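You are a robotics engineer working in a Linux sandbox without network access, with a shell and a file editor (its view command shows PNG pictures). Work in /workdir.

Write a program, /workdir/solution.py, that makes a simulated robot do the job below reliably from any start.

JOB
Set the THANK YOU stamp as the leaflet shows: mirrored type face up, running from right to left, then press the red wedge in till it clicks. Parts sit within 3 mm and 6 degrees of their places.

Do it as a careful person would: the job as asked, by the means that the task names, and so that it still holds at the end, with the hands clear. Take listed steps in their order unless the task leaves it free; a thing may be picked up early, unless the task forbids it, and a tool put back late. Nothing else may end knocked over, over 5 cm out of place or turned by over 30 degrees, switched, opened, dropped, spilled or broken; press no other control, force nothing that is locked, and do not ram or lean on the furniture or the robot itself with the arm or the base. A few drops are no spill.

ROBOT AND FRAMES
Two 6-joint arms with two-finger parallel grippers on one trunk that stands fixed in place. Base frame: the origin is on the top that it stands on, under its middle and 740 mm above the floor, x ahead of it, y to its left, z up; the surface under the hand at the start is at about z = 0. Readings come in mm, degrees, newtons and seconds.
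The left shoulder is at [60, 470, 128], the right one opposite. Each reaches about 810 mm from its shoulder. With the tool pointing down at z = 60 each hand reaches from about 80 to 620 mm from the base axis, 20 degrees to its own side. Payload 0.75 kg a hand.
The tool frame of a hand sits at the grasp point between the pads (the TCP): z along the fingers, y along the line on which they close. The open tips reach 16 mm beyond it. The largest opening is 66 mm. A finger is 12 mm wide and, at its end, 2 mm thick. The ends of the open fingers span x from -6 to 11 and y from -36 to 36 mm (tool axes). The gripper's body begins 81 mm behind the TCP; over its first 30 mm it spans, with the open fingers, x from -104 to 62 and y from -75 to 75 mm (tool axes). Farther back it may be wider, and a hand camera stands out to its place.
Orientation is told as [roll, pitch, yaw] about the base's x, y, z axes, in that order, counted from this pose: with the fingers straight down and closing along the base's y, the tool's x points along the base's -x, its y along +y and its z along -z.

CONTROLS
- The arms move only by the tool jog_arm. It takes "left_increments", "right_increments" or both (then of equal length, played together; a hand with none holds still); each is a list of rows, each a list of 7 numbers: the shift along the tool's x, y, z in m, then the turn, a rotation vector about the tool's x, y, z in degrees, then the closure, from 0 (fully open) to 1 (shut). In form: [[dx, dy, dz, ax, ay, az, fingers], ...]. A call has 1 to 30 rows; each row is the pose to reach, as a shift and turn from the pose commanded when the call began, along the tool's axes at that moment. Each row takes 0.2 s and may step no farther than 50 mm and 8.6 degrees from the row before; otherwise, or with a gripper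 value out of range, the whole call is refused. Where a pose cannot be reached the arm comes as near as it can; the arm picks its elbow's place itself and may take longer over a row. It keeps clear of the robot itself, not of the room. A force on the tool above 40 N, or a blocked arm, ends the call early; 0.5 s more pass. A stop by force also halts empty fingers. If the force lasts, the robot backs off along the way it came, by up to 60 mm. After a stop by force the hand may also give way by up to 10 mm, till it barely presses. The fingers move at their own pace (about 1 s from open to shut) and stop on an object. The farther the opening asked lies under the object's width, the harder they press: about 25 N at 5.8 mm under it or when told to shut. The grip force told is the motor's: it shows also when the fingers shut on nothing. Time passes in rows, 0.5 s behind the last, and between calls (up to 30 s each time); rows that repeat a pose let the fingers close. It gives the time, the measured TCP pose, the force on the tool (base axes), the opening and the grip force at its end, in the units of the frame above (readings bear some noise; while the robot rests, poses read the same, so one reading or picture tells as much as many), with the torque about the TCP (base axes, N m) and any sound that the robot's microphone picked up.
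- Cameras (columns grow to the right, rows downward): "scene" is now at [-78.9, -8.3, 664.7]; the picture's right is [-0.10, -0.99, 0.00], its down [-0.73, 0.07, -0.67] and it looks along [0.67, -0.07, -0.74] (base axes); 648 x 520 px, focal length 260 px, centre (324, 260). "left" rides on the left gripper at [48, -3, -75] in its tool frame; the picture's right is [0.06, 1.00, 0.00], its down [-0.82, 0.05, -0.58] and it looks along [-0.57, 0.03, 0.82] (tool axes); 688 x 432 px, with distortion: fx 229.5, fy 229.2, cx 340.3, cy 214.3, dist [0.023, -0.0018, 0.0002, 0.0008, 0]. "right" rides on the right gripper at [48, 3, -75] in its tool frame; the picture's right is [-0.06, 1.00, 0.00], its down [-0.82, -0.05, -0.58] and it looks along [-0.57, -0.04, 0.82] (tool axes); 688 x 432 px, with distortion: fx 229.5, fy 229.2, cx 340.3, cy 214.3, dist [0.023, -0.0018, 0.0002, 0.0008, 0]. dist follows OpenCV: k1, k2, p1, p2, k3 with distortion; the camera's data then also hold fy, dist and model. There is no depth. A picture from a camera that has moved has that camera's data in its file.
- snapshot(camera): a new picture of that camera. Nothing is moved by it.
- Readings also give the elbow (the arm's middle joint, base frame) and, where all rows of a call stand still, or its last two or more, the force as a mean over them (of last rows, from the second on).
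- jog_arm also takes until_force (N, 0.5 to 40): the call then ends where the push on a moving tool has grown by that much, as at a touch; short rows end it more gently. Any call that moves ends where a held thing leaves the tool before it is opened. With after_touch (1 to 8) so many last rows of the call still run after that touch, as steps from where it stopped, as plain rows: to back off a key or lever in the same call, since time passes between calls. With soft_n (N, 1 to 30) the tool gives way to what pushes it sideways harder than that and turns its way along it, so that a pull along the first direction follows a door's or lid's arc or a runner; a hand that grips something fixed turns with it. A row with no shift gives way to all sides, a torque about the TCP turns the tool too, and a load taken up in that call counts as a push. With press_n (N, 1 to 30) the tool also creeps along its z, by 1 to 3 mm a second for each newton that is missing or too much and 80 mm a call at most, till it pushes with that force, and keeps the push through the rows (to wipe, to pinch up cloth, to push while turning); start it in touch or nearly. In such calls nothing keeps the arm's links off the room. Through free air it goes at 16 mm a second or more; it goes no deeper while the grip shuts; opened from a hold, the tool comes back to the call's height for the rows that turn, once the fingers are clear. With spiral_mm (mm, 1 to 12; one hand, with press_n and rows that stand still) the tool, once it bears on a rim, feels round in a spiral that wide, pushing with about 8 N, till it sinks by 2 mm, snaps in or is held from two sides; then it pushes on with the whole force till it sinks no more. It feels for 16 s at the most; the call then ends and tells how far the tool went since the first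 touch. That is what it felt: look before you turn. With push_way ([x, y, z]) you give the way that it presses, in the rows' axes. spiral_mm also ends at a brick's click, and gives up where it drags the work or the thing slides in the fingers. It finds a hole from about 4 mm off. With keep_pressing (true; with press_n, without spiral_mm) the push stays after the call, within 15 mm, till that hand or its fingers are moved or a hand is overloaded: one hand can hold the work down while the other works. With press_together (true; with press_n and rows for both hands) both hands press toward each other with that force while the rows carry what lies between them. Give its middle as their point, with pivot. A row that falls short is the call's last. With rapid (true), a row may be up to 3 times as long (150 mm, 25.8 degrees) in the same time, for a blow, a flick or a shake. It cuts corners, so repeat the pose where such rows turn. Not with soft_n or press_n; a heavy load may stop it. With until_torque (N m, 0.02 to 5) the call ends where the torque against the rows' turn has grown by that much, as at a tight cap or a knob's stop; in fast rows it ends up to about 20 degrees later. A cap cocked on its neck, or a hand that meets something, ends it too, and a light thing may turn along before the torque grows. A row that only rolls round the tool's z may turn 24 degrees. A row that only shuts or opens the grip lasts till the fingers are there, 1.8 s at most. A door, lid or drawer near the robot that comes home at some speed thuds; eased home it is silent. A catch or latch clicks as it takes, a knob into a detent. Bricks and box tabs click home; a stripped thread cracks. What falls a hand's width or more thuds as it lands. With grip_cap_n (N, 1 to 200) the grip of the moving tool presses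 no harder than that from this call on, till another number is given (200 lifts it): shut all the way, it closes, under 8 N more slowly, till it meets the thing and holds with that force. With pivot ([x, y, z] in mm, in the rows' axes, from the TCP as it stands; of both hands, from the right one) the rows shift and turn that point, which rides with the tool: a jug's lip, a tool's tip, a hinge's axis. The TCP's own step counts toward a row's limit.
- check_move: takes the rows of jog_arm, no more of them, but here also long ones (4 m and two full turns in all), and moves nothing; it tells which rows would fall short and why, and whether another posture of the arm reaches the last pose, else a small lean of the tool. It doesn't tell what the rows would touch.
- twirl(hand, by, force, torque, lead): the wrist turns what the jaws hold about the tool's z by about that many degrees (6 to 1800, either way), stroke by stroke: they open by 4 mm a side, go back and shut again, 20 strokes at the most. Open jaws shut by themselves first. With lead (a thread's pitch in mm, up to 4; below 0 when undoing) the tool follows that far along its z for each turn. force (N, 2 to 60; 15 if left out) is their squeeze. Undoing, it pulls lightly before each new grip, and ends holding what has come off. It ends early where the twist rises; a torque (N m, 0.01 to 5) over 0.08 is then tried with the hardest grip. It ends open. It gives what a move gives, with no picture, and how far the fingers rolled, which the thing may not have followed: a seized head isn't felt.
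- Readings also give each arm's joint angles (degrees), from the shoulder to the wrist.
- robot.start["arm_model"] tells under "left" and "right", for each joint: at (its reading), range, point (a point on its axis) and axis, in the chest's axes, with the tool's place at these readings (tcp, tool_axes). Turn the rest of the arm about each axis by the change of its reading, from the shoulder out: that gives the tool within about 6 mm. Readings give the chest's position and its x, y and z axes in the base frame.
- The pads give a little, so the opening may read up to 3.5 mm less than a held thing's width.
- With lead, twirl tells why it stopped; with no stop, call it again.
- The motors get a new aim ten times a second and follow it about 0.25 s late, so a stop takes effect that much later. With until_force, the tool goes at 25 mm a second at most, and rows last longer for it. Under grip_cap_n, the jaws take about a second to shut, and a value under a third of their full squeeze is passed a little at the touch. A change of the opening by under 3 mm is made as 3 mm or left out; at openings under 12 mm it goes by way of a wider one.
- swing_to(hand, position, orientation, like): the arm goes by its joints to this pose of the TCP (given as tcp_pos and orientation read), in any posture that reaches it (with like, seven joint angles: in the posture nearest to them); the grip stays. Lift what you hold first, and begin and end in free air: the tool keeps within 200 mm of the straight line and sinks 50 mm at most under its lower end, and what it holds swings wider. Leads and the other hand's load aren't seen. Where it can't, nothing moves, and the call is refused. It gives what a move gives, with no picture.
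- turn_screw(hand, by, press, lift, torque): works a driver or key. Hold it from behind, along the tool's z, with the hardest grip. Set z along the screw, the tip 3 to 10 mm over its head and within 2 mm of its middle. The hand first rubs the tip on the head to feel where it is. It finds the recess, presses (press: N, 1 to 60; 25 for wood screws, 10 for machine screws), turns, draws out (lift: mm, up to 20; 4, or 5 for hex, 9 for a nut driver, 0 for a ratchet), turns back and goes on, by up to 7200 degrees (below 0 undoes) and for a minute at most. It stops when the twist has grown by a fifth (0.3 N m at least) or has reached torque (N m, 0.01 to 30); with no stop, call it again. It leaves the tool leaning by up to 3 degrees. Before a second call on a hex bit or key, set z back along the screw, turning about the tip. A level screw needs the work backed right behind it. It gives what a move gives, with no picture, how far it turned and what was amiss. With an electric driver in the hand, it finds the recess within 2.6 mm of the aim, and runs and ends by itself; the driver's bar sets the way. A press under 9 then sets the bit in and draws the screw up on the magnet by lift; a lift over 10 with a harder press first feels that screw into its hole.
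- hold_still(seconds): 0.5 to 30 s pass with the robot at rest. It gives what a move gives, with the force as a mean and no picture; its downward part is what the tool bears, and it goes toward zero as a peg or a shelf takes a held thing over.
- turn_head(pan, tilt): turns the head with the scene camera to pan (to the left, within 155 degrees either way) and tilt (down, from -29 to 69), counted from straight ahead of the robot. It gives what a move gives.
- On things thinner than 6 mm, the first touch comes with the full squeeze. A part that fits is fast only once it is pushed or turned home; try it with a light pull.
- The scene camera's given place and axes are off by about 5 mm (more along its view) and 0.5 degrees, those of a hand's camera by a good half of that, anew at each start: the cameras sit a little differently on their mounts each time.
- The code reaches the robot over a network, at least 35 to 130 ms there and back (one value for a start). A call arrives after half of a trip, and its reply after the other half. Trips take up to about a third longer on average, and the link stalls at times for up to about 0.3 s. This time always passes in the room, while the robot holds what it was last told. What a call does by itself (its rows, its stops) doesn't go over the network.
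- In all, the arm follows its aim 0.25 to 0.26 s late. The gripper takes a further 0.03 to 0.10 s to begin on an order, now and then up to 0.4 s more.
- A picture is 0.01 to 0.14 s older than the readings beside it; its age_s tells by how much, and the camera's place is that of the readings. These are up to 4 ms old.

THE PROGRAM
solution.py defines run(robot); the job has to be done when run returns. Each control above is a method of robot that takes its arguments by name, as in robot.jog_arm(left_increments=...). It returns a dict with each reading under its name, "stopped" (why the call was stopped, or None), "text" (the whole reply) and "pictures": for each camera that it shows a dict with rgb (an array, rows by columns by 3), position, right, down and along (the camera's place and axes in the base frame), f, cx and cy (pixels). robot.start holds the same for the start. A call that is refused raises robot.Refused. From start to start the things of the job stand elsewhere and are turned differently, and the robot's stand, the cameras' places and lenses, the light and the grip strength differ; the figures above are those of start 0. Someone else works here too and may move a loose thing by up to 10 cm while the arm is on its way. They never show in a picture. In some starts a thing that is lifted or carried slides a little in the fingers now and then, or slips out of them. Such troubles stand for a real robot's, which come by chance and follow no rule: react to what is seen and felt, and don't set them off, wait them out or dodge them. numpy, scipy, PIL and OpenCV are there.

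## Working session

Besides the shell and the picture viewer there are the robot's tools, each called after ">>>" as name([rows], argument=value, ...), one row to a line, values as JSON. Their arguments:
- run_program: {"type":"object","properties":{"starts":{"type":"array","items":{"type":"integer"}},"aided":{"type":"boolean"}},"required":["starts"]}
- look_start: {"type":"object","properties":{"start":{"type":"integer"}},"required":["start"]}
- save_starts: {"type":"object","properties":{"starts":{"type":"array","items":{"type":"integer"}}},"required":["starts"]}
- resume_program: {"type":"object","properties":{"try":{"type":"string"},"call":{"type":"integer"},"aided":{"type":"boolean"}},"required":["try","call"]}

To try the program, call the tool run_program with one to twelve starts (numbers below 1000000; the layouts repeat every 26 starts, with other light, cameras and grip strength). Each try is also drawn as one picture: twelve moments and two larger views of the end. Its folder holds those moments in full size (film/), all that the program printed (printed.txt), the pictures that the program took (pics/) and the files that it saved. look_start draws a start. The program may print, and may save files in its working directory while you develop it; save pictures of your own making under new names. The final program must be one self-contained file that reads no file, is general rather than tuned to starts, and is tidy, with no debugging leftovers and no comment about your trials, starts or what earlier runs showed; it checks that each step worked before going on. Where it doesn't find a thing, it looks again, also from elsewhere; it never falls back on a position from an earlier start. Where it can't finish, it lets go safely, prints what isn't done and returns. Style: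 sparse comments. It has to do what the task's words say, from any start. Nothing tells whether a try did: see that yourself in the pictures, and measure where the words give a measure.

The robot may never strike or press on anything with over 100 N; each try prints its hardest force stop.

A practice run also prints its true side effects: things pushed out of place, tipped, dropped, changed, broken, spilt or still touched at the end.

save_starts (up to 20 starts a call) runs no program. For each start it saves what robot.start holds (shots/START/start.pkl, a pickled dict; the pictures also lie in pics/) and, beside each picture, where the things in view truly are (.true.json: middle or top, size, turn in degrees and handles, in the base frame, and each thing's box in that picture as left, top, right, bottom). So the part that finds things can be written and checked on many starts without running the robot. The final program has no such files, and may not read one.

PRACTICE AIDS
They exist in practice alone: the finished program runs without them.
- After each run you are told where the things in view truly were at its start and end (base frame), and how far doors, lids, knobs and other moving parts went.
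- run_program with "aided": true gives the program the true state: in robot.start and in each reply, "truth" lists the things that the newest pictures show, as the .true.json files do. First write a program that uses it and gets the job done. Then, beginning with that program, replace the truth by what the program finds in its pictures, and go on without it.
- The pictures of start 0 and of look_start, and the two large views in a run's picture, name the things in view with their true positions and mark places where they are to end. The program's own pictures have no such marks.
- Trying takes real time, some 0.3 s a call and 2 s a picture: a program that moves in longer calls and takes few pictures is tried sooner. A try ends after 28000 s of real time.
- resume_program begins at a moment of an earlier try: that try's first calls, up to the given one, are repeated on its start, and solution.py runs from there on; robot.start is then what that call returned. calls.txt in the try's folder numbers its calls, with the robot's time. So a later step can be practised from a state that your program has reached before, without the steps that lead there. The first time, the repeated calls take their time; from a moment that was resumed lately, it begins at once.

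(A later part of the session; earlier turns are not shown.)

```bash
cd /workdir; mkdir -p dev; cat > dev/truth.py <<'E'
import json
def truth(s):
    d={}
    for c in ['scene','left','right']:
        t=json.load(open(f'/workdir/shots/{s}/pics/000_{c}.true.json'))
        for o in t['things']:
            d[o['name']]=o
    return d
def short(n): return n.replace('letter ','').replace(' block','').replace('locking ','').replace('stamp ','').replace('type ','')
E
python3 -c "
import sys; sys.path.insert(0,'dev')
from truth import *
for s in range(26):
    d=truth(s)
    h=d['stamp holder']
    print(s,'holder',h['centre'][:2],h['yaw'],'leaf',d['leaflet']['centre'][:2], 'n',len(d), [k for k in d if 'block' not in k and k not in('locking wedge','stamp holder','type board','leaflet')])
    print('    ',' '.join(f\"{short(k)}:({o['centre'][0]:.0f},{o['centre'][1]:.0f},{o['centre'][2]:.0f})y{o['yaw']:.0f}\"+(f\"T{o['tilt']}\" if o['tilt'] else '') for k,o in sorted(d.items()) if 'block' in k or 'wedge' in k))
"
```

```text
0 holder [302.0, -43.0] -90.0 leaf [571.0, -59.0] n 15 []
     heart:(445,196,12)y73 a:(242,-234,20)y-10 e:(277,170,20)y-95 h:(351,-359,16)y-151T24 k:(256,-374,9)y-40T90 l:(357,-256,20)y-87 n:(431,142,12)y-61 o:(343,291,12)y140 t:(264,289,12)y19 u:(294,-270,20)y86 y:(259,122,20)y-50 wedge:(206,-279,7)y173T90
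1 holder [152.0, -43.0] -90.0 leaf [426.0, -9.0] n 15 []
     heart:(282,242,12)y-65 a:(217,-196,20)y-180 e:(127,170,20)y-95 h:(190,-310,20)y19 k:(241,-370,12)y-107 l:(207,-256,20)y-87 n:(207,163,20)y32 o:(155,299,12)y-82 t:(241,272,16)y165T23 u:(142,-254,20)y125 y:(291,122,12)y162 wedge:(102,-262,15)y144T90
2 holder [252.0, 57.0] -90.0 leaf [530.0, 95.0] n 15 []
     heart:(364,392,12)y-99 a:(163,-265,12)y-38 e:(227,270,20)y-95 h:(257,-273,12)y180 k:(294,-209,20)y-36 l:(307,-156,20)y-87 n:(386,240,12)y-42 o:(156,288,16)y82T21 t:(289,215,20)y-11 u:(300,-268,12)y-167 y:(212,382,12)y-7 wedge:(161,-142,7)y-175T90
3 holder [152.0, 7.0] -90.0 leaf [430.0, 127.0] n 15 []
     heart:(57,204,16)y172T24 a:(48,-277,9)y-69T90 e:(127,220,20)y-95 h:(231,-241,20)y-114 k:(48,-234,9)y36T90 l:(207,-206,20)y-87 n:(293,312,12)y150 o:(278,216,12)y152 t:(155,356,12)y-118 u:(189,-248,20)y54 y:(218,280,20)y-139 wedge:(166,-183,15)y12T90
4 holder [202.0, 57.0] -90.0 leaf [470.0, 2.0] n 15 []
     heart:(335,214,12)y-61 a:(150,-112,20)y-17 e:(177,270,20)y-95 h:(190,-105,20)y111 k:(215,-195,20)y-27 l:(257,-156,20)y-87 n:(174,389,12)y126 o:(289,400,12)y-120 t:(232,229,20)y-178 u:(146,-209,20)y-134 y:(324,312,16)y-49T22 wedge:(199,-268,7)y-110T90
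5 holder [202.0, -43.0] -90.0 leaf [468.0, -143.0] n 15 []
     heart:(107,186,16)y144T32 a:(201,-214,20)y19 e:(177,170,20)y-95 h:(220,-311,20)y-22 k:(180,-261,20)y-46 l:(257,-256,20)y-87 n:(328,306,12)y-6 o:(345,163,12)y-42 t:(255,299,12)y-110 u:(249,-218,20)y-152 y:(246,217,20)y-38 wedge:(127,-364,7)y21T90
6 holder [152.0, -43.0] -90.0 leaf [429.0, -136.0] n 15 []
     heart:(215,274,16)y-24T23 a:(203,-372,12)y107 e:(127,170,20)y-95 h:(207,-304,20)y-96 k:(257,-368,12)y35 l:(207,-256,20)y-87 n:(150,223,20)y-161 o:(161,301,12)y170 t:(191,213,20)y-71 u:(207,-208,20)y-85 y:(274,270,12)y148 wedge:(58,-275,7)y-152T90
7 holder [252.0, -43.0] -90.0 leaf [477.0, -21.0] n 15 []
     heart:(259,217,20)y-77 a:(201,-266,20)y-97 e:(227,170,20)y-95 h:(307,-304,20)y-96 k:(202,-357,12)y-106 l:(307,-256,20)y-87 n:(253,270,12)y-94 o:(157,185,12)y91 t:(322,298,12)y22 u:(292,-221,20)y-161 y:(390,247,12)y115 wedge:(212,-197,15)y62T90
8 holder [152.0, 7.0] -90.0 leaf [427.0, 15.0] n 15 []
     heart:(159,267,20)y168 a:(213,-319,12)y-104 e:(127,220,20)y-95 h:(105,-249,20)y-101 k:(99,-139,20)y-74 l:(207,-206,20)y-87 n:(122,186,20)y87 o:(297,268,12)y83 t:(263,337,12)y-48 u:(165,-190,20)y3 y:(192,346,12)y-48 wedge:(168,-265,15)y135T90
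9 holder [152.0, 7.0] -90.0 leaf [411.0, -50.0] n 15 []
     heart:(289,197,12)y90 a:(200,-139,20)y104 e:(127,220,20)y-95 h:(247,-319,12)y-170 k:(47,-160,9)y-152T90 l:(207,-206,20)y-87 n:(174,167,20)y-77 o:(185,341,12)y28 t:(148,277,20)y161 u:(88,-321,12)y-13 y:(209,271,20)y45 wedge:(159,-221,15)y-95T90
10 holder [202.0, 7.0] -90.0 leaf [473.0, -95.0] n 15 []
     heart:(242,351,12)y-114 a:(299,-315,9)y102T90 e:(177,220,20)y-95 h:(277,-157,20)y72 k:(214,-154,20)y173 l:(257,-206,20)y-87 n:(296,355,12)y168 o:(327,307,12)y85 t:(289,209,20)y27 u:(168,-167,20)y-177 y:(209,258,20)y137 wedge:(197,-220,15)y-73T90
11 holder [252.0, 57.0] -90.0 leaf [522.0, 99.0] n 15 []
     heart:(213,386,11)y88T90 a:(251,-190,20)y113 e:(227,270,20)y-95 h:(291,-271,12)y-173 k:(201,-188,20)y-16 l:(307,-156,20)y-87 n:(264,229,20)y-31 o:(258,400,12)y-156 t:(388,214,12)y81 u:(163,-272,12)y33 y:(308,394,12)y59 wedge:(112,-125,7)y36T90
12 holder [302.0, -43.0] -90.0 leaf [530.0, -154.0] n 15 []
     heart:(442,233,12)y74 a:(251,-252,20)y-75 e:(277,170,20)y-95 h:(298,-358,12)y-167 k:(197,-316,12)y-179 l:(357,-256,20)y-87 n:(386,302,12)y148 o:(295,221,20)y-32 t:(443,114,12)y118 u:(381,-372,12)y-39 y:(323,300,12)y-77 wedge:(313,-310,15)y-20T90
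13 holder [302.0, 7.0] -90.0 leaf [578.0, -89.0] n 15 []
     heart:(329,177,20)y25 a:(314,-321,12)y-172 e:(277,220,20)y-95 h:(185,-292,12)y-81 k:(382,-259,20)y126 l:(357,-206,20)y-87 n:(270,352,12)y11 o:(315,357,12)y58 t:(441,306,12)y146 u:(210,-201,12)y-11 y:(439,199,12)y5 wedge:(303,-211,15)y-63T90
14 holder [302.0, 7.0] -90.0 leaf [580.0, -56.0] n 15 []
     heart:(447,175,12)y19 a:(269,-321,12)y-60 e:(277,220,20)y-95 h:(350,-322,12)y92 k:(278,-247,20)y31 l:(357,-206,20)y-87 n:(443,292,12)y141 o:(444,225,12)y108T90 t:(195,180,8)y17T90 u:(403,-308,12)y65 y:(267,180,20)y-15 wedge:(278,-172,15)y22T90
15 holder [252.0, -43.0] -90.0 leaf [504.0, -147.0] n 15 []
     heart:(389,155,12)y82 a:(275,-372,12)y131 e:(227,170,20)y-95 h:(231,-196,20)y54 k:(255,-301,20)y14 l:(307,-256,20)y-87 n:(378,253,16)y-80T21 o:(367,302,12)y-141 t:(379,204,12)y-17 u:(263,-258,20)y140 y:(240,306,12)y-144 wedge:(202,-287,15)y150T90
16 holder [252.0, 57.0] -90.0 leaf [513.0, 29.0] n 15 []
     heart:(212,394,12)y119 a:(244,-222,20)y-107 e:(227,270,20)y-95 h:(218,-147,20)y-130 k:(267,-155,20)y-53 l:(307,-156,20)y-87 n:(296,207,20)y157 o:(388,291,12)y-56 t:(304,298,20)y176 u:(329,-282,9)y-139T90 y:(256,398,12)y-82 wedge:(181,-270,7)y76T90
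17 holder [202.0, -43.0] -90.0 leaf [455.0, -92.0] n 15 []
     heart:(195,134,20)y-101 a:(108,-281,16)y-134T22 e:(177,170,20)y-95 h:(147,-373,12)y-179 k:(247,-373,12)y-152 l:(257,-256,20)y-87 n:(311,271,16)y-15T23 o:(219,219,20)y-164 t:(346,184,12)y30 u:(232,-220,20)y-42 y:(232,305,12)y-147 wedge:(109,-214,7)y-90T90
18 holder [152.0, -43.0] -90.0 leaf [403.0, -42.0] n 15 []
     heart:(293,304,12)y105 a:(220,-379,9)y34T90 e:(127,170,20)y-95 h:(57,-232,12)y75 k:(127,-208,20)y-94 l:(207,-256,20)y-87 n:(176,211,20)y-163 o:(292,217,12)y93 t:(148,292,12)y173 u:(200,-306,20)y-140 y:(173,123,20)y151 wedge:(116,-272,15)y88T90
19 holder [202.0, 7.0] -90.0 leaf [464.0, 26.0] n 16 ['posy board']
     heart:(280,356,12)y-132 a:(227,-258,20)y-67 e:(177,220,20)y-95 h:(190,-204,20)y76 k:(214,-308,16)y-38T19 l:(257,-206,20)y-87 n:(196,271,20)y-135 o:(231,354,12)y-169 t:(211,210,20)y1 u:(108,-273,12)y82 y:(185,336,12)y147 wedge:(226,-163,15)y-118T90
20 holder [252.0, 60.0] -102.0 leaf [530.0, 48.0] n 15 []
     heart:(239,406,12)y-19 a:(206,-269,12)y151 e:(272,274,20)y-107 h:(185,-205,20)y157 k:(169,-185,20)y118 l:(262,-160,20)y-99 n:(362,404,12)y-58 o:(298,372,16)y-151T18 t:(370,218,20)y-52 u:(366,-240,12)y141 y:(359,362,12)y110 wedge:(217,-209,15)y144T90
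21 holder [202.0, 54.0] -78.0 leaf [472.0, 57.0] n 15 []
     heart:(339,220,12)y-132 a:(232,-120,20)y-77 e:(133,257,20)y-83 h:(214,-164,20)y15 k:(279,-251,12)y31 l:(300,-143,20)y-75 n:(309,406,12)y144 o:(341,350,12)y-48 t:(226,220,20)y-125 u:(139,-248,12)y112 y:(255,396,12)y-128 wedge:(254,-201,15)y90T90
22 holder [152.0, -43.0] -90.0 leaf [399.0, 16.0] n 14 []
     heart:(229,290,12)y-14 a:(150,-358,12)y39 h:(141,-215,20)y59 k:(61,-281,12)y-4 l:(207,-256,20)y-87 n:(61,145,12)y-2 o:(207,207,20)y-134 t:(227,111,20)y-98 u:(207,-208,20)y-85 y:(116,99,20)y-90 wedge:(158,-295,15)y-176T90
23 holder [152.0, 7.0] -90.0 leaf [428.0, 80.0] n 15 []
     heart:(241,209,20)y-180 a:(58,-260,12)y-176 e:(127,220,20)y-95 h:(154,-179,20)y122 k:(109,-155,20)y106 l:(207,-206,20)y-87 n:(166,247,20)y-80 o:(151,178,20)y57 t:(285,178,12)y-120 u:(184,-241,20)y-137 y:(181,347,12)y-56 wedge:(112,-244,15)y-180T90
24 holder [302.0, 7.0] -90.0 leaf [571.0, 115.0] n 15 []
     heart:(337,324,12)y-113 a:(304,-241,20)y87 e:(277,220,20)y-95 h:(349,-316,12)y-118 k:(380,-315,9)y63T90 l:(357,-206,20)y-87 n:(194,255,10)y155T90 o:(407,350,12)y-109 t:(376,167,20)y-149 u:(359,-136,20)y-91 y:(440,231,12)y-98 wedge:(318,-199,15)y151T90
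25 holder [302.0, 7.0] -90.0 leaf [563.0, -89.0] n 15 []
     heart:(380,273,20)y24 a:(357,-322,12)y67 e:(277,220,20)y-95 h:(376,-245,20)y109 k:(212,-301,12)y30 l:(357,-206,20)y-87 n:(245,160,20)y89 o:(264,354,12)y78 t:(404,351,12)y82 u:(207,-201,16)y58T25 y:(308,260,20)y145 wedge:(319,-181,15)y5T90
```

```bash
cd /workdir; python3 -c "
import cv2,numpy as np,pickle
ims=[]
for s in range(26):
    st=pickle.load(open(f'shots/{s}/start.pkl','rb'))
    im=st['pictures']['scene']['rgb'][:,:,::-1].copy()
    cv2.putText(im,str(s),(10,30),0,1,(0,0,255),2)
    ims.append(im)
for k in range(0,26,6):
    g=ims[k:k+6]
    while len(g)<6: g.append(np.zeros_like(ims[0]))
    cv2.imwrite(f'dev/scenes{k}.png',np.vstack([np.hstack(g[:3]),np.hstack(g[3:])]))
"
```

```text
(no output)
```

View /workdir/dev/scenes0.png

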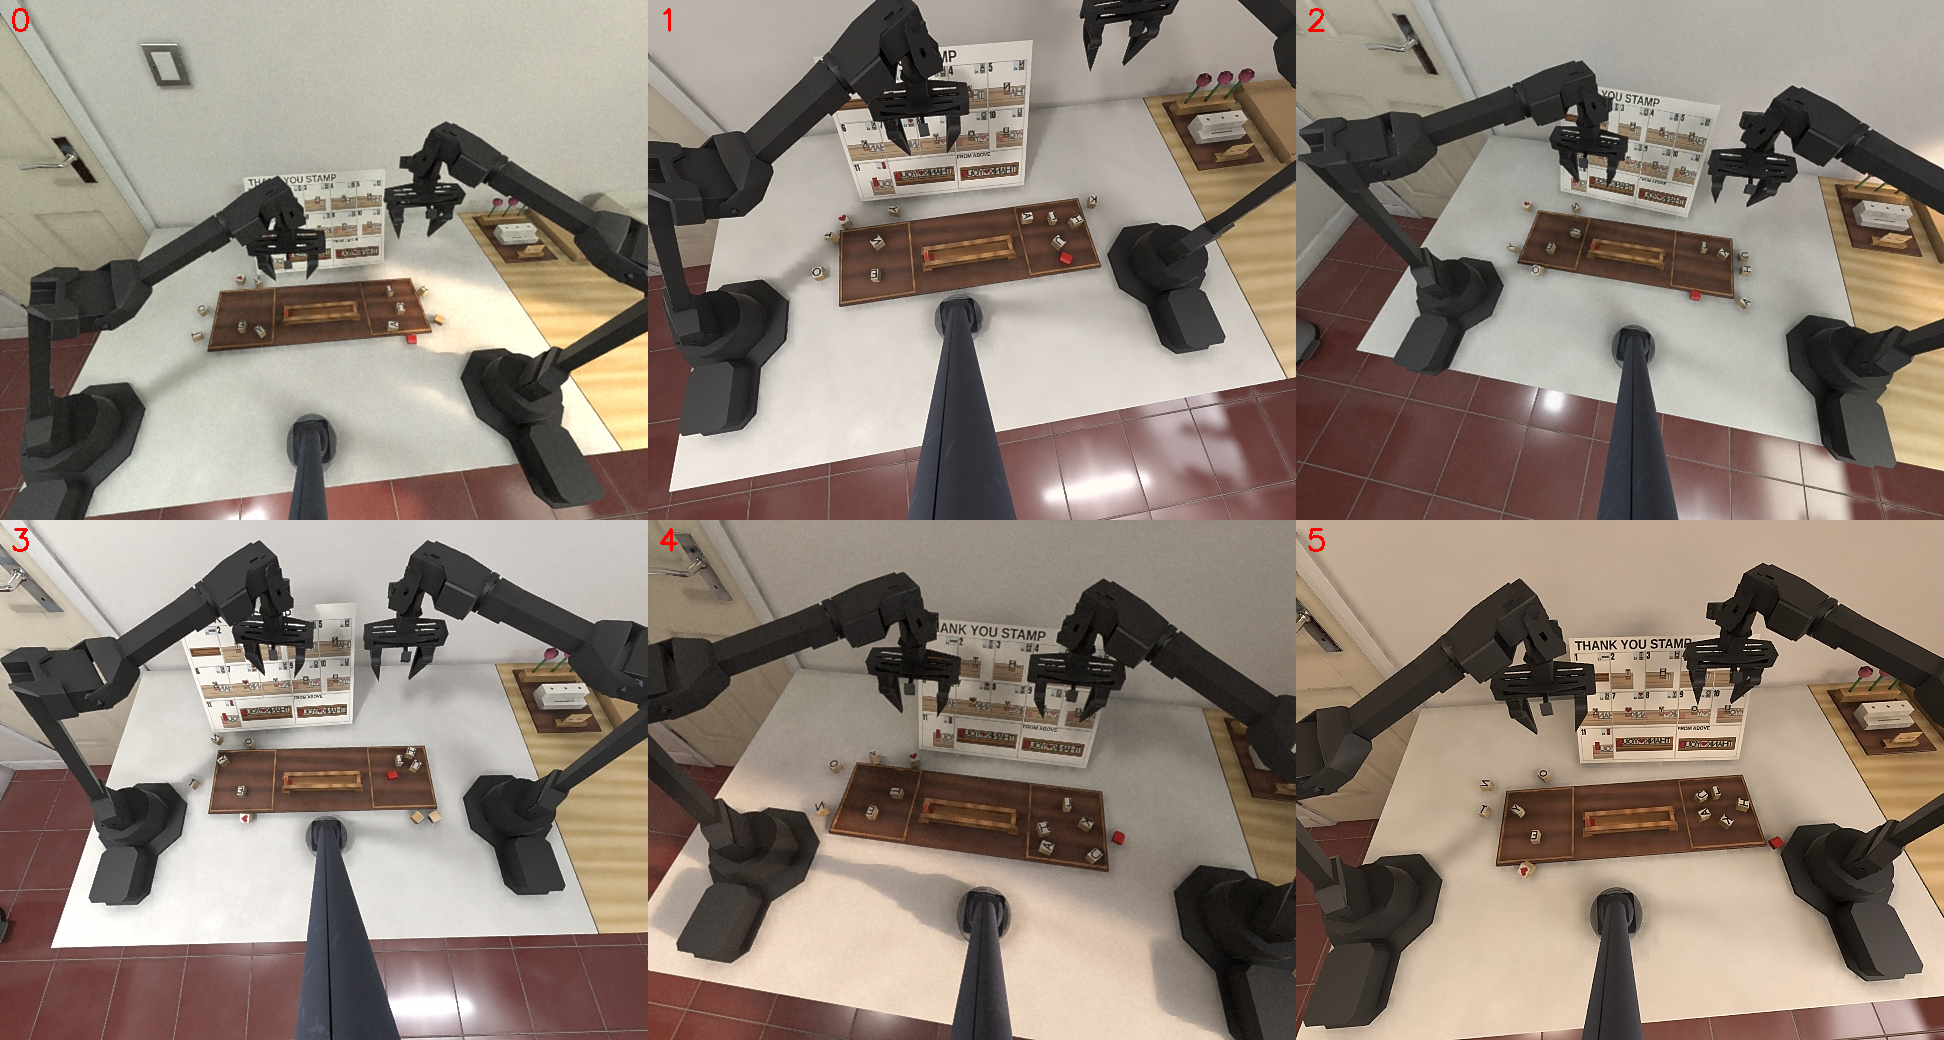

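```bash
cd /workdir; python3 -c "
import cv2,numpy as np,pickle
st=pickle.load(open('shots/1/start.pkl','rb'))
im=st['pictures']['scene']['rgb'][:,:,::-1]
cv2.imwrite('dev/a.png',cv2.resize(im[30:320,150:480],None,fx=4,fy=4,interpolation=cv2.INTER_CUBIC))
ims=[]
for s in range(0,6):
    st=pickle.load(open(f'shots/{s}/start.pkl','rb'))
    ims.append(np.hstack([st['pictures'][c]['rgb'][::-1,::-1,::-1] for c in ['left','right']]))
cv2.imwrite('dev/b.png',np.vstack(ims[1:5]))
"
```

```text
(no output)
```

View /workdir/dev/a.png

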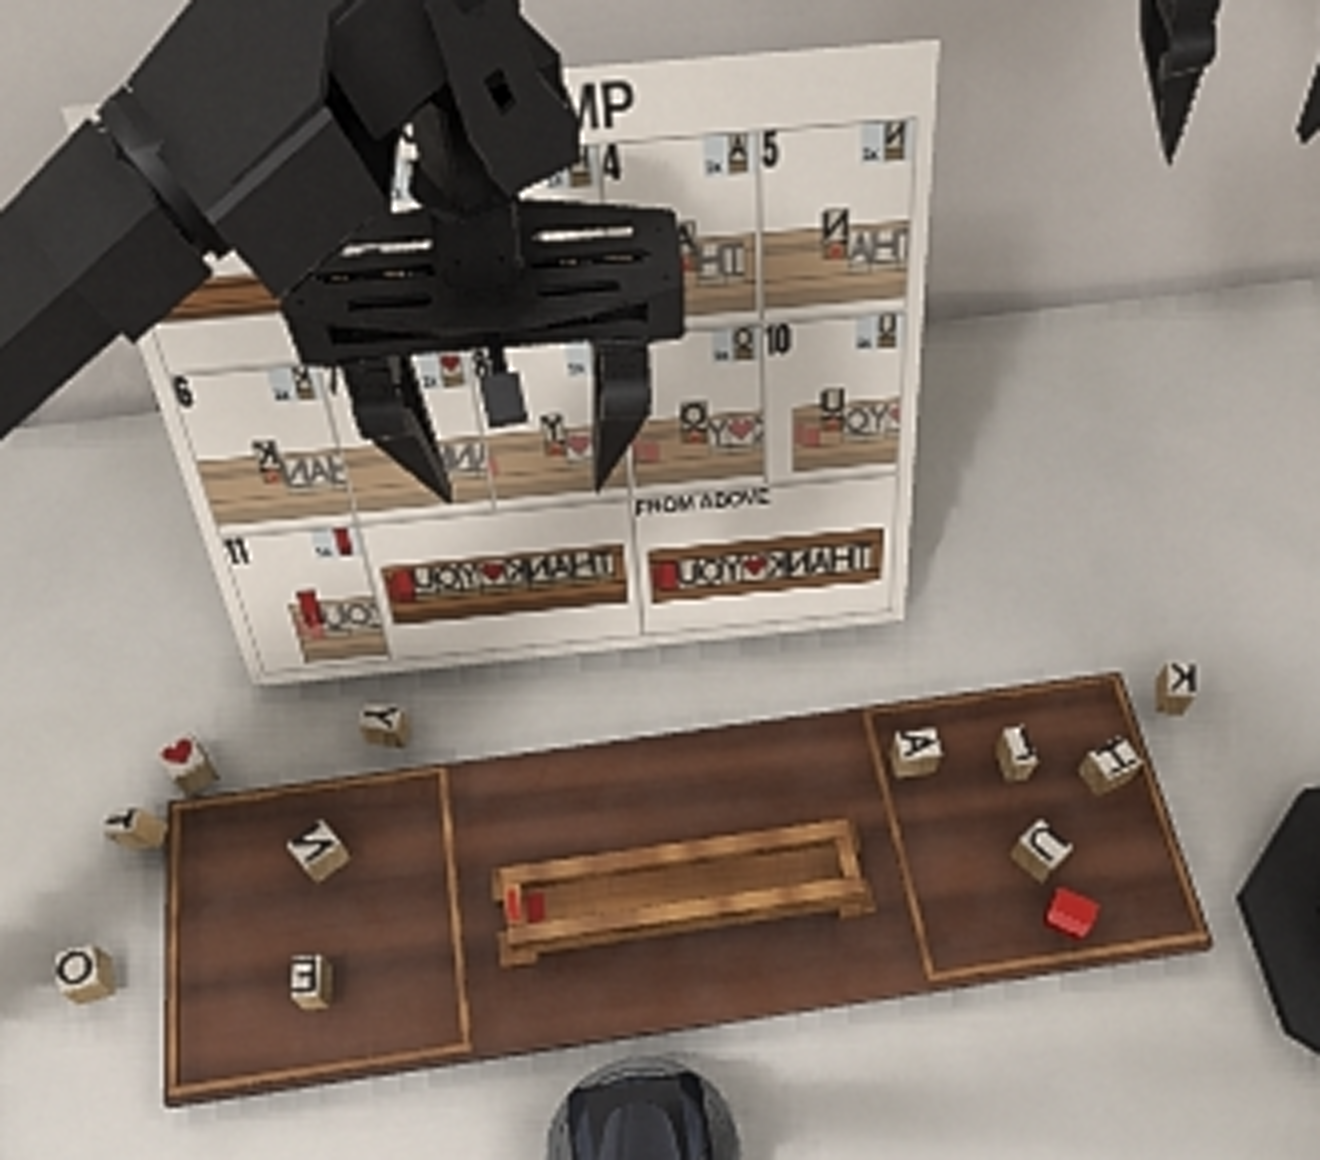

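View /workdir/dev/b.png

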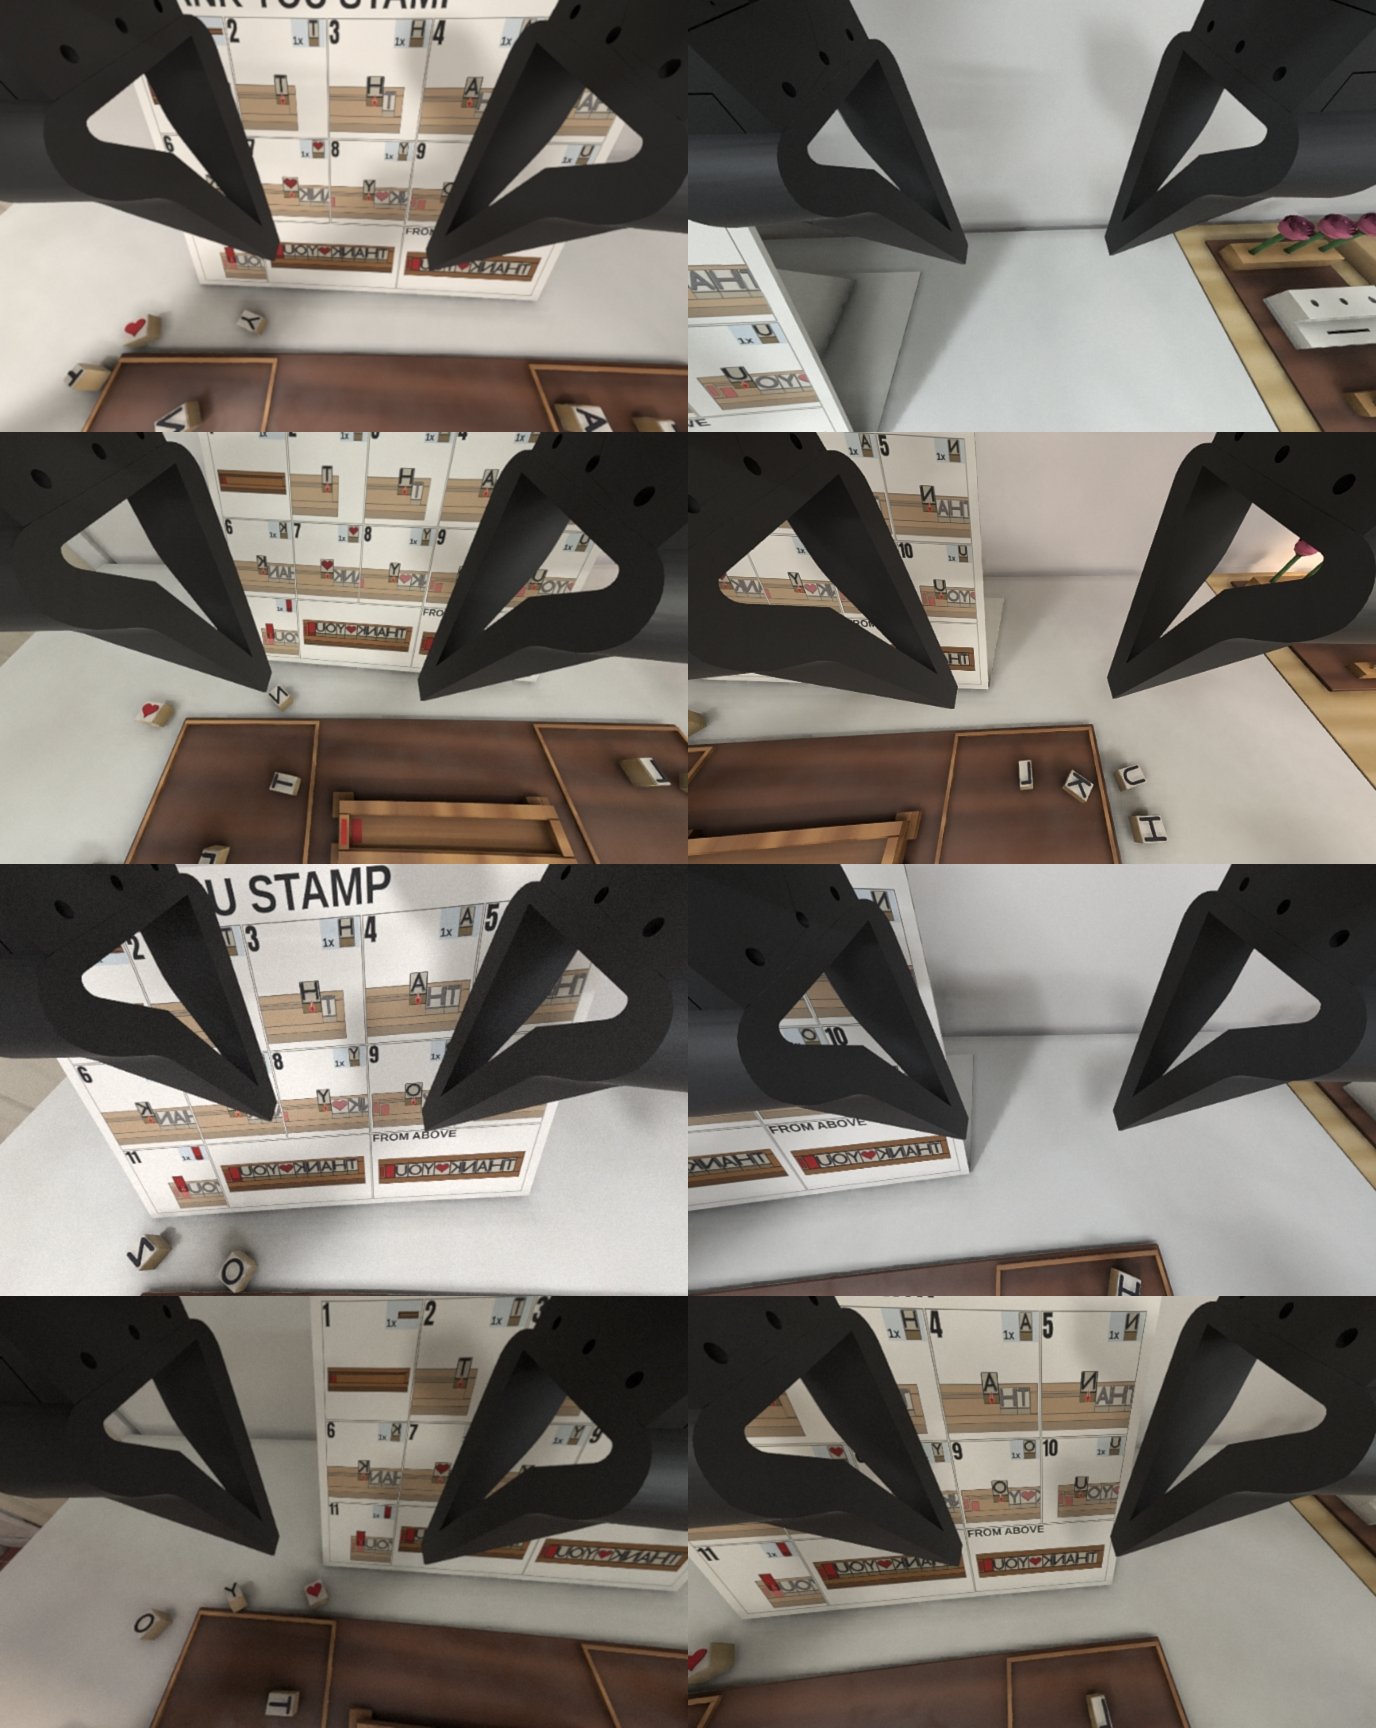

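>>> look_start(start=3)

```text
time: 0.0
left_tcp_pos: [338.8, 95.8, 221.4]
left_orientation: [0.7, 0.5, -0.3]
left_wrist_force: [0.0, -1.0, -0.2]
left_wrist_torque: [-0.02, 0.01, 0.03]
left_gripper_width: 65.9
left_finger_force: 0.0
left_joint angles: [53.3, 23.1, 0.0, 59.1, 0.0, 98.7, 52.9]
left_elbow: [162.9, 332.0, 379.8]
right_tcp_pos: [318.1, -151.4, 222.6]
right_orientation: [-0.6, 0.6, 0.3]
right_wrist_force: [0.5, 0.3, -0.5]
right_wrist_torque: [-0.01, 0.03, -0.02]
right_gripper_width: 65.9
right_finger_force: 0.1
right_joint angles: [51.0, 10.5, 0.0, 77.6, 0.1, 92.8, 50.6]
right_elbow: [131.0, -381.8, 412.0]
chest position: [0.0, -0.1, 127.8]
chest axes: [[1.0, 0.0, 0.0], [0.0, 1.0, 0.0], [0.0, 0.0, 1.0]]
head pan, tilt: [-1.0, 67.6]
pictures: runs/003_start3/pics/000_scene.png, runs/003_start3/pics/000_right.png, runs/003_start3/pics/000_left.png
```

```bash
cd /workdir; ls -R runs | head -20; python3 -c "
import cv2
im=cv2.imread('runs/003_start3/pics/000_scene.png')
cv2.imwrite('dev/a.png',cv2.resize(im[150:380,100:560],None,fx=3,fy=3,interpolation=cv2.INTER_CUBIC))
"
```

```text
runs:
003_start3

runs/003_start3:
pics

runs/003_start3/pics:
000_left.json
000_left.png
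000_right.json
000_right.png
000_scene.json
000_scene.png
```

View /workdir/dev/a.png

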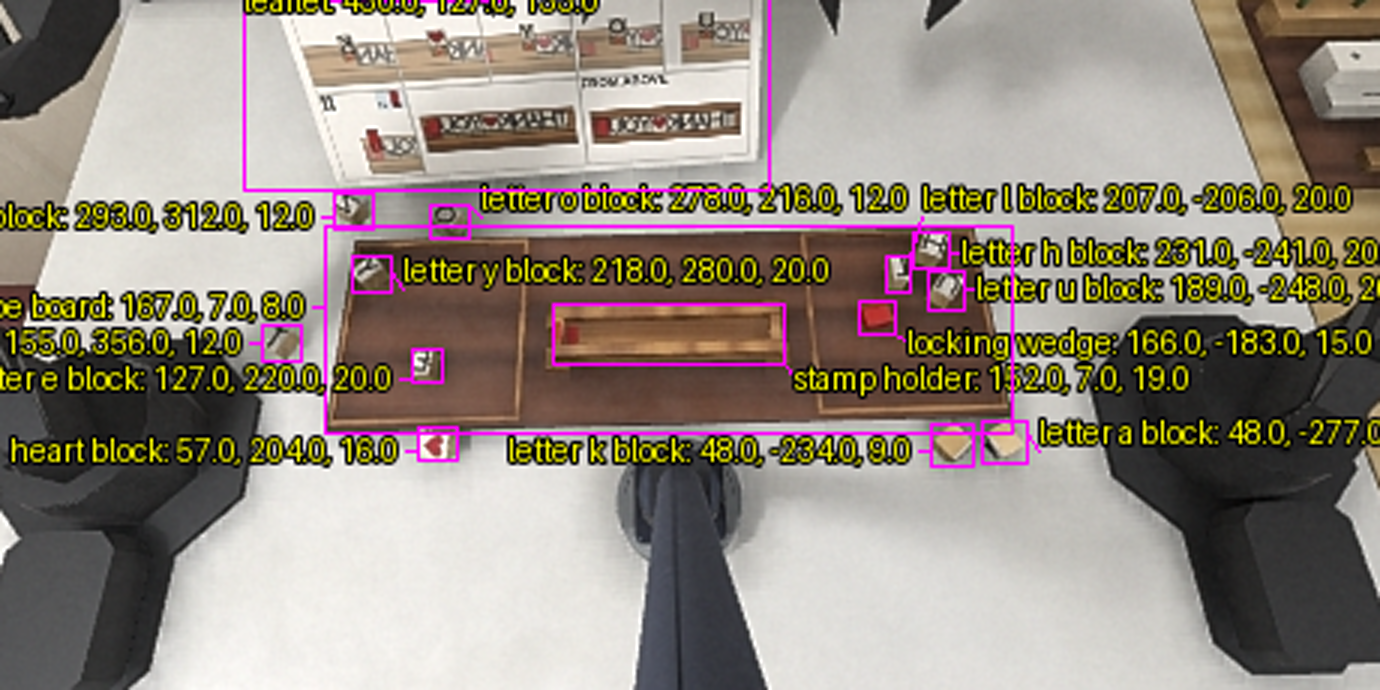

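```bash
cd /workdir; cat > dev/lib0.py <<'E'
import numpy as np, math, pickle
from scipy.spatial.transform import Rotation as Rot
R0=np.diag([-1.,1,-1])
def rpy(r,p,y): return Rot.from_euler('xyz',[r,p,y],degrees=True).as_matrix()@R0
class Arm:
    def __init__(s,robot,side,log):
        s.r=robot; s.side=side; s.log=log
        s.last=robot.start
        s.p=np.array(s.last[side+'_tcp_pos'],float); s.R=rpy(*s.last[side+'_orientation']); s.g=0.
    def go(s,p=None,R=None,g=None,step=30,hold=1,**kw):
        p=s.p if p is None else np.array(p,float); R=s.R if R is None else R; g=s.g if g is None else g
        d=s.R.T@(p-s.p); w=Rot.from_matrix(s.R.T@R).as_rotvec(degrees=True)
        n=int(max(1,math.ceil(np.linalg.norm(d)/step),math.ceil(np.linalg.norm(w)/8)))
        rows=[[*(d*k/n/1000),*(w*k/n),g] for k in range(1,n+1)]
        rows+= [rows[-1]]*hold
        rows=[[float(v) for v in r] for r in rows]
        o=s.r.jog_arm(**{s.side+'_increments':rows},**kw)
        s.p,s.R,s.g=p,R,g; s.last=o
        mp=np.array(o[s.side+'_tcp_pos']); mR=rpy(*o[s.side+'_orientation'])
        print(s.side,'t',o['time'],'cmd',p.round(1),'err',(mp-p).round(1),Rot.from_matrix(mR@R.T).as_rotvec(degrees=True).round(1),'F',o[s.side+'_wrist_force'],'w',o[s.side+'_gripper_width'],o[s.side+'_finger_force'],'J',o[s.side+'_joint angles'],o['stopped'],list(o.get('pictures',{})))
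        return o
    def snap(s,cam=None):
        o=s.r.snapshot(camera=cam or s.side); s.log.append(o); return o
E
cat dev/lib0.py > solution.py; cat >> solution.py <<'E'
def run(robot):
    log=[]
    L=Arm(robot,'left',log); Rr=Arm(robot,'right',log)
    o=L.go([250,150,200],rpy(0,0,0)); print(o['text']); print(o.keys())
    o=L.snap(); print(o['text']); print(o.keys())
    L.go([302,30,120],rpy(0,0,-90)); L.snap()
    L.go([302,30,65],rpy(0,0,-90)); L.snap()
    L.go([302,-100,65],rpy(0,0,-90)); L.snap()
    L.go([302,-20,80],rpy(0,0,0)); L.snap()
    L.go([302,40,65],rpy(0,0,90)); L.snap()
    L.go([264,289,120],rpy(0,0,0))
    L.go([264,289,55],rpy(0,0,19)); L.snap()
    L.go([264,289,200],rpy(0,0,0),g=1.0,hold=5); L.snap()
    L.go(g=0.5,hold=5); L.snap()
    Rr.go([206,-279,120],rpy(0,0,0)); Rr.snap()
    Rr.go([216,-279,45],rpy(0,0,0)); Rr.snap()
    Rr.go([216,-279,45],rpy(0,0,90)); Rr.snap()
    Rr.go([216,-279,65],rpy(0,0,0))
    Rr.go([206,-289,45],rpy(0,0,-90)); Rr.snap()
    Rr.go([266,-374,65],rpy(0,0,0)); Rr.snap()
    Rr.go([300,-270,65],rpy(0,0,0)); Rr.snap()
    Rr.go([300,-270,165],rpy(0,0,0)); Rr.snap()
    Rr.snap('scene')
    pickle.dump(log,open('log.pkl','wb'))
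E
```

```text
(no output)
```

>>> run_program(starts=[0], aided=true)

```text
start 0: the program ran to its end; ended at 45 s after 35 calls; force stops 0; side effects: none; picture: runs/004_start0/film.png
truly, at the start (base frame, mm): letter t block middle [264.0, 289.0, 12.0], turned 19.0 degrees; letter h block middle [351.0, -359.0, 16.0], turned -151.0 degrees; letter a block middle [242.0, -234.0, 20.0], turned -10.0 degrees; letter n block middle [431.0, 142.0, 12.0], turned -61.0 degrees; letter k block middle [256.0, -374.0, 9.0], turned -40.0 degrees; heart block middle [445.0, 196.0, 12.0], turned 73.0 degrees; letter y block middle [259.0, 122.0, 20.0], turned -50.0 degrees; letter o block middle [343.0, 291.0, 12.0], turned 140.0 degrees; letter u block middle [294.0, -270.0, 20.0], turned 86.0 degrees; locking wedge middle [206.0, -279.0, 7.0], turned 173.0 degrees; stamp holder middle [302.0, -43.0, 19.0], turned -90.0 degrees; type board middle [317.0, -43.0, 8.0], turned -90.0 degrees; letter e block middle [277.0, 170.0, 20.0], turned -95.0 degrees; letter l block middle [357.0, -256.0, 20.0], turned -87.0 degrees; leaflet middle [571.0, -59.0, 133.0], turned -88.0 degrees
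truly, at the end (base frame, mm): letter t block middle [264.0, 289.0, 12.0], turned 19.0 degrees; letter h block middle [351.0, -359.0, 16.0], turned -151.0 degrees; letter a block middle [242.0, -234.0, 20.0], turned -10.0 degrees; letter n block middle [431.0, 142.0, 12.0], turned -61.0 degrees; letter k block middle [256.0, -374.0, 9.0], turned -40.0 degrees; heart block middle [445.0, 196.0, 12.0], turned 73.0 degrees; letter y block middle [259.0, 122.0, 20.0], turned -50.0 degrees; letter o block middle [343.0, 291.0, 12.0], turned 140.0 degrees; letter u block middle [294.0, -270.0, 20.0], turned 86.0 degrees; locking wedge middle [206.0, -279.0, 7.0], turned 173.0 degrees; letter l block middle [357.0, -256.0, 20.0], turned -87.0 degrees; letter e block middle [277.0, 170.0, 20.0], turned -95.0 degrees; stamp holder middle [302.0, -43.0, 19.0], turned -90.0 degrees; type board middle [317.0, -43.0, 8.0], turned -90.0 degrees; leaflet middle [571.0, -59.0, 133.0], turned -88.0 degrees
ne []
left t 6.4 cmd [302.  30.  65.] err [ 1.9 -1.7  8.2] [-0.7 -0.4  0.2] F [0.6, -2.3, 3.4] w 66.1 0.0 J [61.1, 32.6, 0.0, 72.0, -0.1, 74.6, -28.7] None []
left t 8.0 cmd [ 302. -100.   65.] err [-1.  32.6  3.1] [-0.1 -0.1 -0.1] F [-3.9, 6.9, -0.5] w 66.1 0.0 J [65.9, 63.1, 0.0, 15.9, 0.0, 100.9, -24.3] None []
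left t 11.2 cmd [302. -20.  80.] err [-1.1 30.6 -9. ] [ 0.7  0.4 -0.3] F [7.3, -12.6, -0.3] w 66.1 0.0 J [62.3, 36.9, 0.0, 64.8, 0.0, 79.1, 61.9] None []
left t 14.5 cmd [302.  40.  65.] err [-1.  30.7 -6.3] [ 0.2  0.3 -0.5] F [5.3, -8.8, -1.7] w 66.1 0.0 J [58.8, 26.8, 0.0, 84.8, 0.2, 68.6, 148.2] None []
left t 17.8 cmd [264. 289. 120.] err [ 1.  30.6  0.9] [-0.9 -0.2 -0.1] F [4.3, -3.5, 0.4] w 66.1 0.1 J [35.8, -16.1, 0.0, 128.1, 0.7, 67.4, 35.5] None []
left t 19.1 cmd [264. 289.  55.] err [-0.6 30.   4.6] [-1.1 -0.4  0.1] F [1.2, -0.1, 3.2] w 66.1 0.0 J [36.1, -10.1, 0.0, 135.7, 0.8, 53.5, 54.6] None []
left t 21.8 cmd [264. 289. 200.] err [-2.7 36.  -5.3] [-0.4  0.8 -0.1] F [0.5, -0.3, -4.4] w 0.0 19.7 J [35.1, -20.3, 0.0, 117.1, 0.8, 83.7, 34.9] None []
left t 24.5 cmd [264. 289. 200.] err [-2.7 36.  -5.2] [-0.4  0.8 -0.1] F [0.2, 0.0, 0.4] w 32.9 0.0 J [35.1, -20.3, 0.0, 117.1, 0.8, 83.7, 34.9] None []
right t 26.8 cmd [ 206. -279.  120.] err [ 2.8  3.5 -3.1] [-0.4  0.1 -0.2] F [5.0, 4.5, 1.6] w 66.1 0.1 J [52.7, -17.0, 0.0, 129.6, -0.2, 67.7, 53.0] None []
right t 28.2 cmd [ 216. -279.   45.] err [1.  3.2 4.1] [ 0.3 -0.5 -0.3] F [0.4, 1.1, 3.1] w 66.1 0.0 J [51.2, -9.1, 0.0, 137.1, -0.2, 51.5, 51.6] None []
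right t 31.5 cmd [ 216. -279.   45.] err [1.6 0.9 2. ] [ 0.2 -0.5 -0.4] F [0.9, 2.2, 1.8] w 66.1 0.0 J [50.9, -9.0, 0.0, 137.5, -0.4, 51.0, -38.5] None []
right t 34.8 cmd [ 216. -279.   65.] err [-2.  -2.5 -3.8] [-0.5  0.3  0.7] F [-0.2, -0.2, -5.1] w 66.1 0.1 J [50.8, -11.2, 0.0, 136.4, -0.1, 55.3, 50.2] None []
right t 38.0 cmd [ 206. -289.   45.] err [1.5 1.  0.9] [-0.  -0.4 -0.2] F [3.3, 3.4, -0.3] w 66.1 0.1 J [51.2, -11.2, 0.0, 140.1, -0.3, 50.8, 141.6] None []
right t 41.2 cmd [ 266. -374.   65.] err [-2.9 -0.1 -3.4] [ 0.   0.5 -0.3] F [-0.1, 0.0, -5.0] w 66.1 0.0 J [25.0, -14.9, 0.0, 139.9, 0.3, 55.5, 25.1] None []
right t 42.9 cmd [ 300. -270.   65.] err [-2.5 -1.3  1.3] [ 0.2 -0.2  0.1] F [-4.1, -3.7, -1.4] w 66.1 0.0 J [39.9, -0.6, 0.0, 123.4, 0.0, 56.9, 39.8] None []
right t 44.6 cmd [ 300. -270.  165.] err [-2.5 -1.  -4.5] [-0.5  0.6  0. ] F [0.5, 0.0, -4.5] w 66.1 0.1 J [40.0, -7.1, 0.0, 111.2, 0.0, 76.7, 39.9] None []
```

```bash
cd /workdir; ls runs/004_start0 runs/004_start0/pics; head -c 4500 runs/004_start0/printed.txt; cat runs/004_start0/calls.txt | head -20
```

```text
runs/004_start0:
calls.txt
film
film.png
log.pkl
pics
printed.txt
solution.py

runs/004_start0/pics:
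000_left.json
000_left.png
000_right.json
000_right.png
000_scene.json
000_scene.png
002_left.json
002_left.png
005_left.json
005_left.png
007_left.json
007_left.png
009_left.json
009_left.png
012_left.json
012_left.png
014_left.json
014_left.png
018_left.json
018_left.png
020_left.json
020_left.png
023_left.json
023_left.png
025_right.json
025_right.png
027_right.json
027_right.png
030_right.json
030_right.png
034_right.json
034_right.png
036_right.json
036_right.png
038_right.json
038_right.png
041_right.json
041_right.png
042_scene.json
042_scene.png
left t 1.8 cmd [250. 150. 200.] err [-0.6 -1.9 -3.3] [0.3 0.2 0.2] F [4.4, -8.0, 3.8] w 66.1 0.1 J [59.5, 3.2, 0.0, 92.2, 0.0, 85.0, 59.6] None []
time: 1.8
left_tcp_pos: [249.4, 148.1, 196.7]
left_orientation: [0.3, 0.2, 0.2]
left_wrist_force: [4.4, -8.0, 3.8]
left_wrist_torque: [0.17, 0.07, -0.01]
left_gripper_width: 66.1
left_finger_force: 0.1
left_joint angles: [59.5, 3.2, 0.0, 92.2, 0.0, 85.0, 59.6]
left_elbow: [99.0, 403.9, 424.0]
right_tcp_pos: [333.8, -250.5, 281.2]
right_orientation: [-0.7, 0.9, 0.3]
right_wrist_force: [-3.8, -3.0, -4.5]
right_wrist_torque: [0.07, -0.11, -0.02]
right_gripper_width: 66.1
right_finger_force: 0.0
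right_joint angles: [38.7, 0.0, 0.0, 79.8, 0.0, 101.3, 38.4]
right_elbow: [107.0, -432.9, 428.0]
left joints allow a turn about the tool's z of: [230.0, -110.0]
chest position: [-0.1, -0.0, 128.0]
chest axes: [[1.0, 0.0, 0.0], [0.0, 1.0, 0.0], [0.0, 0.0, 1.0]]
head pan, tilt: [-5.8, 47.6]
dict_keys(['stopped', 'text', 'time', 'left_tcp_pos', 'left_orientation', 'left_wrist_force', 'left_wrist_torque', 'left_gripper_width', 'left_finger_force', 'left_joint angles', 'left_elbow', 'right_tcp_pos', 'right_orientation', 'right_wrist_force', 'right_wrist_torque', 'right_gripper_width', 'right_finger_force', 'right_joint angles', 'right_elbow', "left joints allow a turn about the tool's z of", 'chest position', 'chest axes', 'head pan, tilt', 'truth', 'pictures'])
taken
dict_keys(['stopped', 'text', 'taken', 'truth', 'pictures'])
left t 5.1 cmd [302.  30. 120.] err [-0.2  1.4  1.7] [ 0.  -0.1  0.2] F [-5.3, 9.8, -2.2] w 66.1 0.0 J [61.1, 30.4, 0.0, 66.5, -0.1, 83.2, -28.7] None []
left t 6.4 cmd [302.  30.  65.] err [ 1.9 -1.7  8.2] [-0.7 -0.4  0.2] F [0.6, -2.3, 3.4] w 66.1 0.0 J [61.1, 32.6, 0.0, 72.0, -0.1, 74.6, -28.7] None []
left t 8.0 cmd [ 302. -100.   65.] err [-1.  32.6  3.1] [-0.1 -0.1 -0.1] F [-3.9, 6.9, -0.5] w 66.1 0.0 J [65.9, 63.1, 0.0, 15.9, 0.0, 100.9, -24.3] None []
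left t 11.2 cmd [302. -20.  80.] err [-1.1 30.6 -9. ] [ 0.7  0.4 -0.3] F [7.3, -12.6, -0.3] w 66.1 0.0 J [62.3, 36.9, 0.0, 64.8, 0.0, 79.1, 61.9] None []
left t 14.5 cmd [302.  40.  65.] err [-1.  30.7 -6.3] [ 0.2  0.3 -0.5] F [5.3, -8.8, -1.7] w 66.1 0.0 J [58.8, 26.8, 0.0, 84.8, 0.2, 68.6, 148.2] None []
left t 17.8 cmd [264. 289. 120.] err [ 1.  30.6  0.9] [-0.9 -0.2 -0.1] F [4.3, -3.5, 0.4] w 66.1 0.1 J [35.8, -16.1, 0.0, 128.1, 0.7, 67.4, 35.5] None []
left t 19.1 cmd [264. 289.  55.] err [-0.6 30.   4.6] [-1.1 -0.4  0.1] F [1.2, -0.1, 3.2] w 66.1 0.0 J [36.1, -10.1, 0.0, 135.7, 0.8, 53.5, 54.6] None []
left t 21.8 cmd [264. 289. 200.] err [-2.7 36.  -5.3] [-0.4  0.8 -0.1] F [0.5, -0.3, -4.4] w 0.0 19.7 J [35.1, -20.3, 0.0, 117.1, 0.8, 83.7, 34.9] None []
left t 24.5 cmd [264. 289. 200.] err [-2.7 36.  -5.2] [-0.4  0.8 -0.1] F [0.2, 0.0, 0.4] w 32.9 0.0 J [35.1, -20.3, 0.0, 117.1, 0.8, 83.7, 34.9] None []
right t 26.8 cmd [ 206. -279.  120.] err [ 2.8  3.5 -3.1] [-0.4  0.1 -0.2] F [5.0, 4.5, 1.6] w 66.1 0.1 J [52.7, -17.0, 0.0, 129.6, -0.2, 67.7, 53.0] None []
right t 28.2 cmd [ 216. -279.   45.] err [1.  3.2 4.1] [ 0.3 -0.5 -0.3] F [0.4, 1.1, 3.1] w 66.1 0.0 J [51.2, -9.1, 0.0, 137.1, -0.2, 51.5, 51.6] None []
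right t 31.5 cmd [ 216. -279.   45.] err [1.6 0.9 2. ] [ 0.2 -0.5 -0.4] F [0.9, 2.2, 1.8] w 66.1 0.0 J [50.9, -9.0, 0.0, 137.5, -0.4, 51.0, -38.5] None []
right t 34.8 cmd [ 216. -279.   65.] err [-2.  -2.5 -3.8] [-0.5  0.3  0.7] F [-0.2, -0.2, -5.1] w 66.1 0.1 J [50.8, -11.2, 0.0, 136.4, -0.1, 55.3, 50.2] None []
right t 38.0 cmd [ 206. -289.   45.] err [1.5 1.  0.9] [-0.  -0.4 -0.2] F [3.3, 3.4, -0.3] w 66.1 0.1 J [51.2, -11.2, 0.0, 140.1, -0.3, 50.8, 141.6] None []
right t 41.2 cmd [ 266. -374.   65.] err [-2.9 -0.1 -3.4] [ 0.   0.5 -0.3] F [-0.1, 0.0, -5.0] w 66.1 0.0 J [25.0, -14.9, 0.0, 139.9, 0.3, 55.5, 25.1] None []
right t 42.9 cmd [ 300. -270.   65.] err [-2.5 -1.3  1.3] [ 0.2 -0.2  0.1] F [-4.1, -3.7, -1.4] w 66.1 0.0 J [39.9, -0.6, 0.0, 123.4, 0.0, 56.9, 39.8] None []
right t 44.6 cmd [ 300. -270.  165.] err [-2.5 -1.  -4.5] [-0.5  0.6  0. ] F [0.5, 0.0, -4.5] w 66.1 0.1 J [40.0, -7.1, 0.0, 111.2, 0.0, 76.7, 39.9] None []
1 1.8 s jog_arm
2 1.9 s snapshot
3 5.1 s jog_arm
4 5.2 s snapshot
5 6.4 s jog_arm
6 6.5 s snapshot
7 8.0 s jog_arm
8 8.0 s snapshot
9 11.2 s jog_arm
10 11.3 s snapshot
11 14.5 s jog_arm
12 14.6 s snapshot
13 17.8 s jog_arm
14 19.1 s jog_arm
15 19.2 s snapshot
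16 21.8 s jog_arm
17 21.9 s snapshot
18 24.5 s jog_arm
19 24.6 s snapshot
20 26.8 s jog_arm
```

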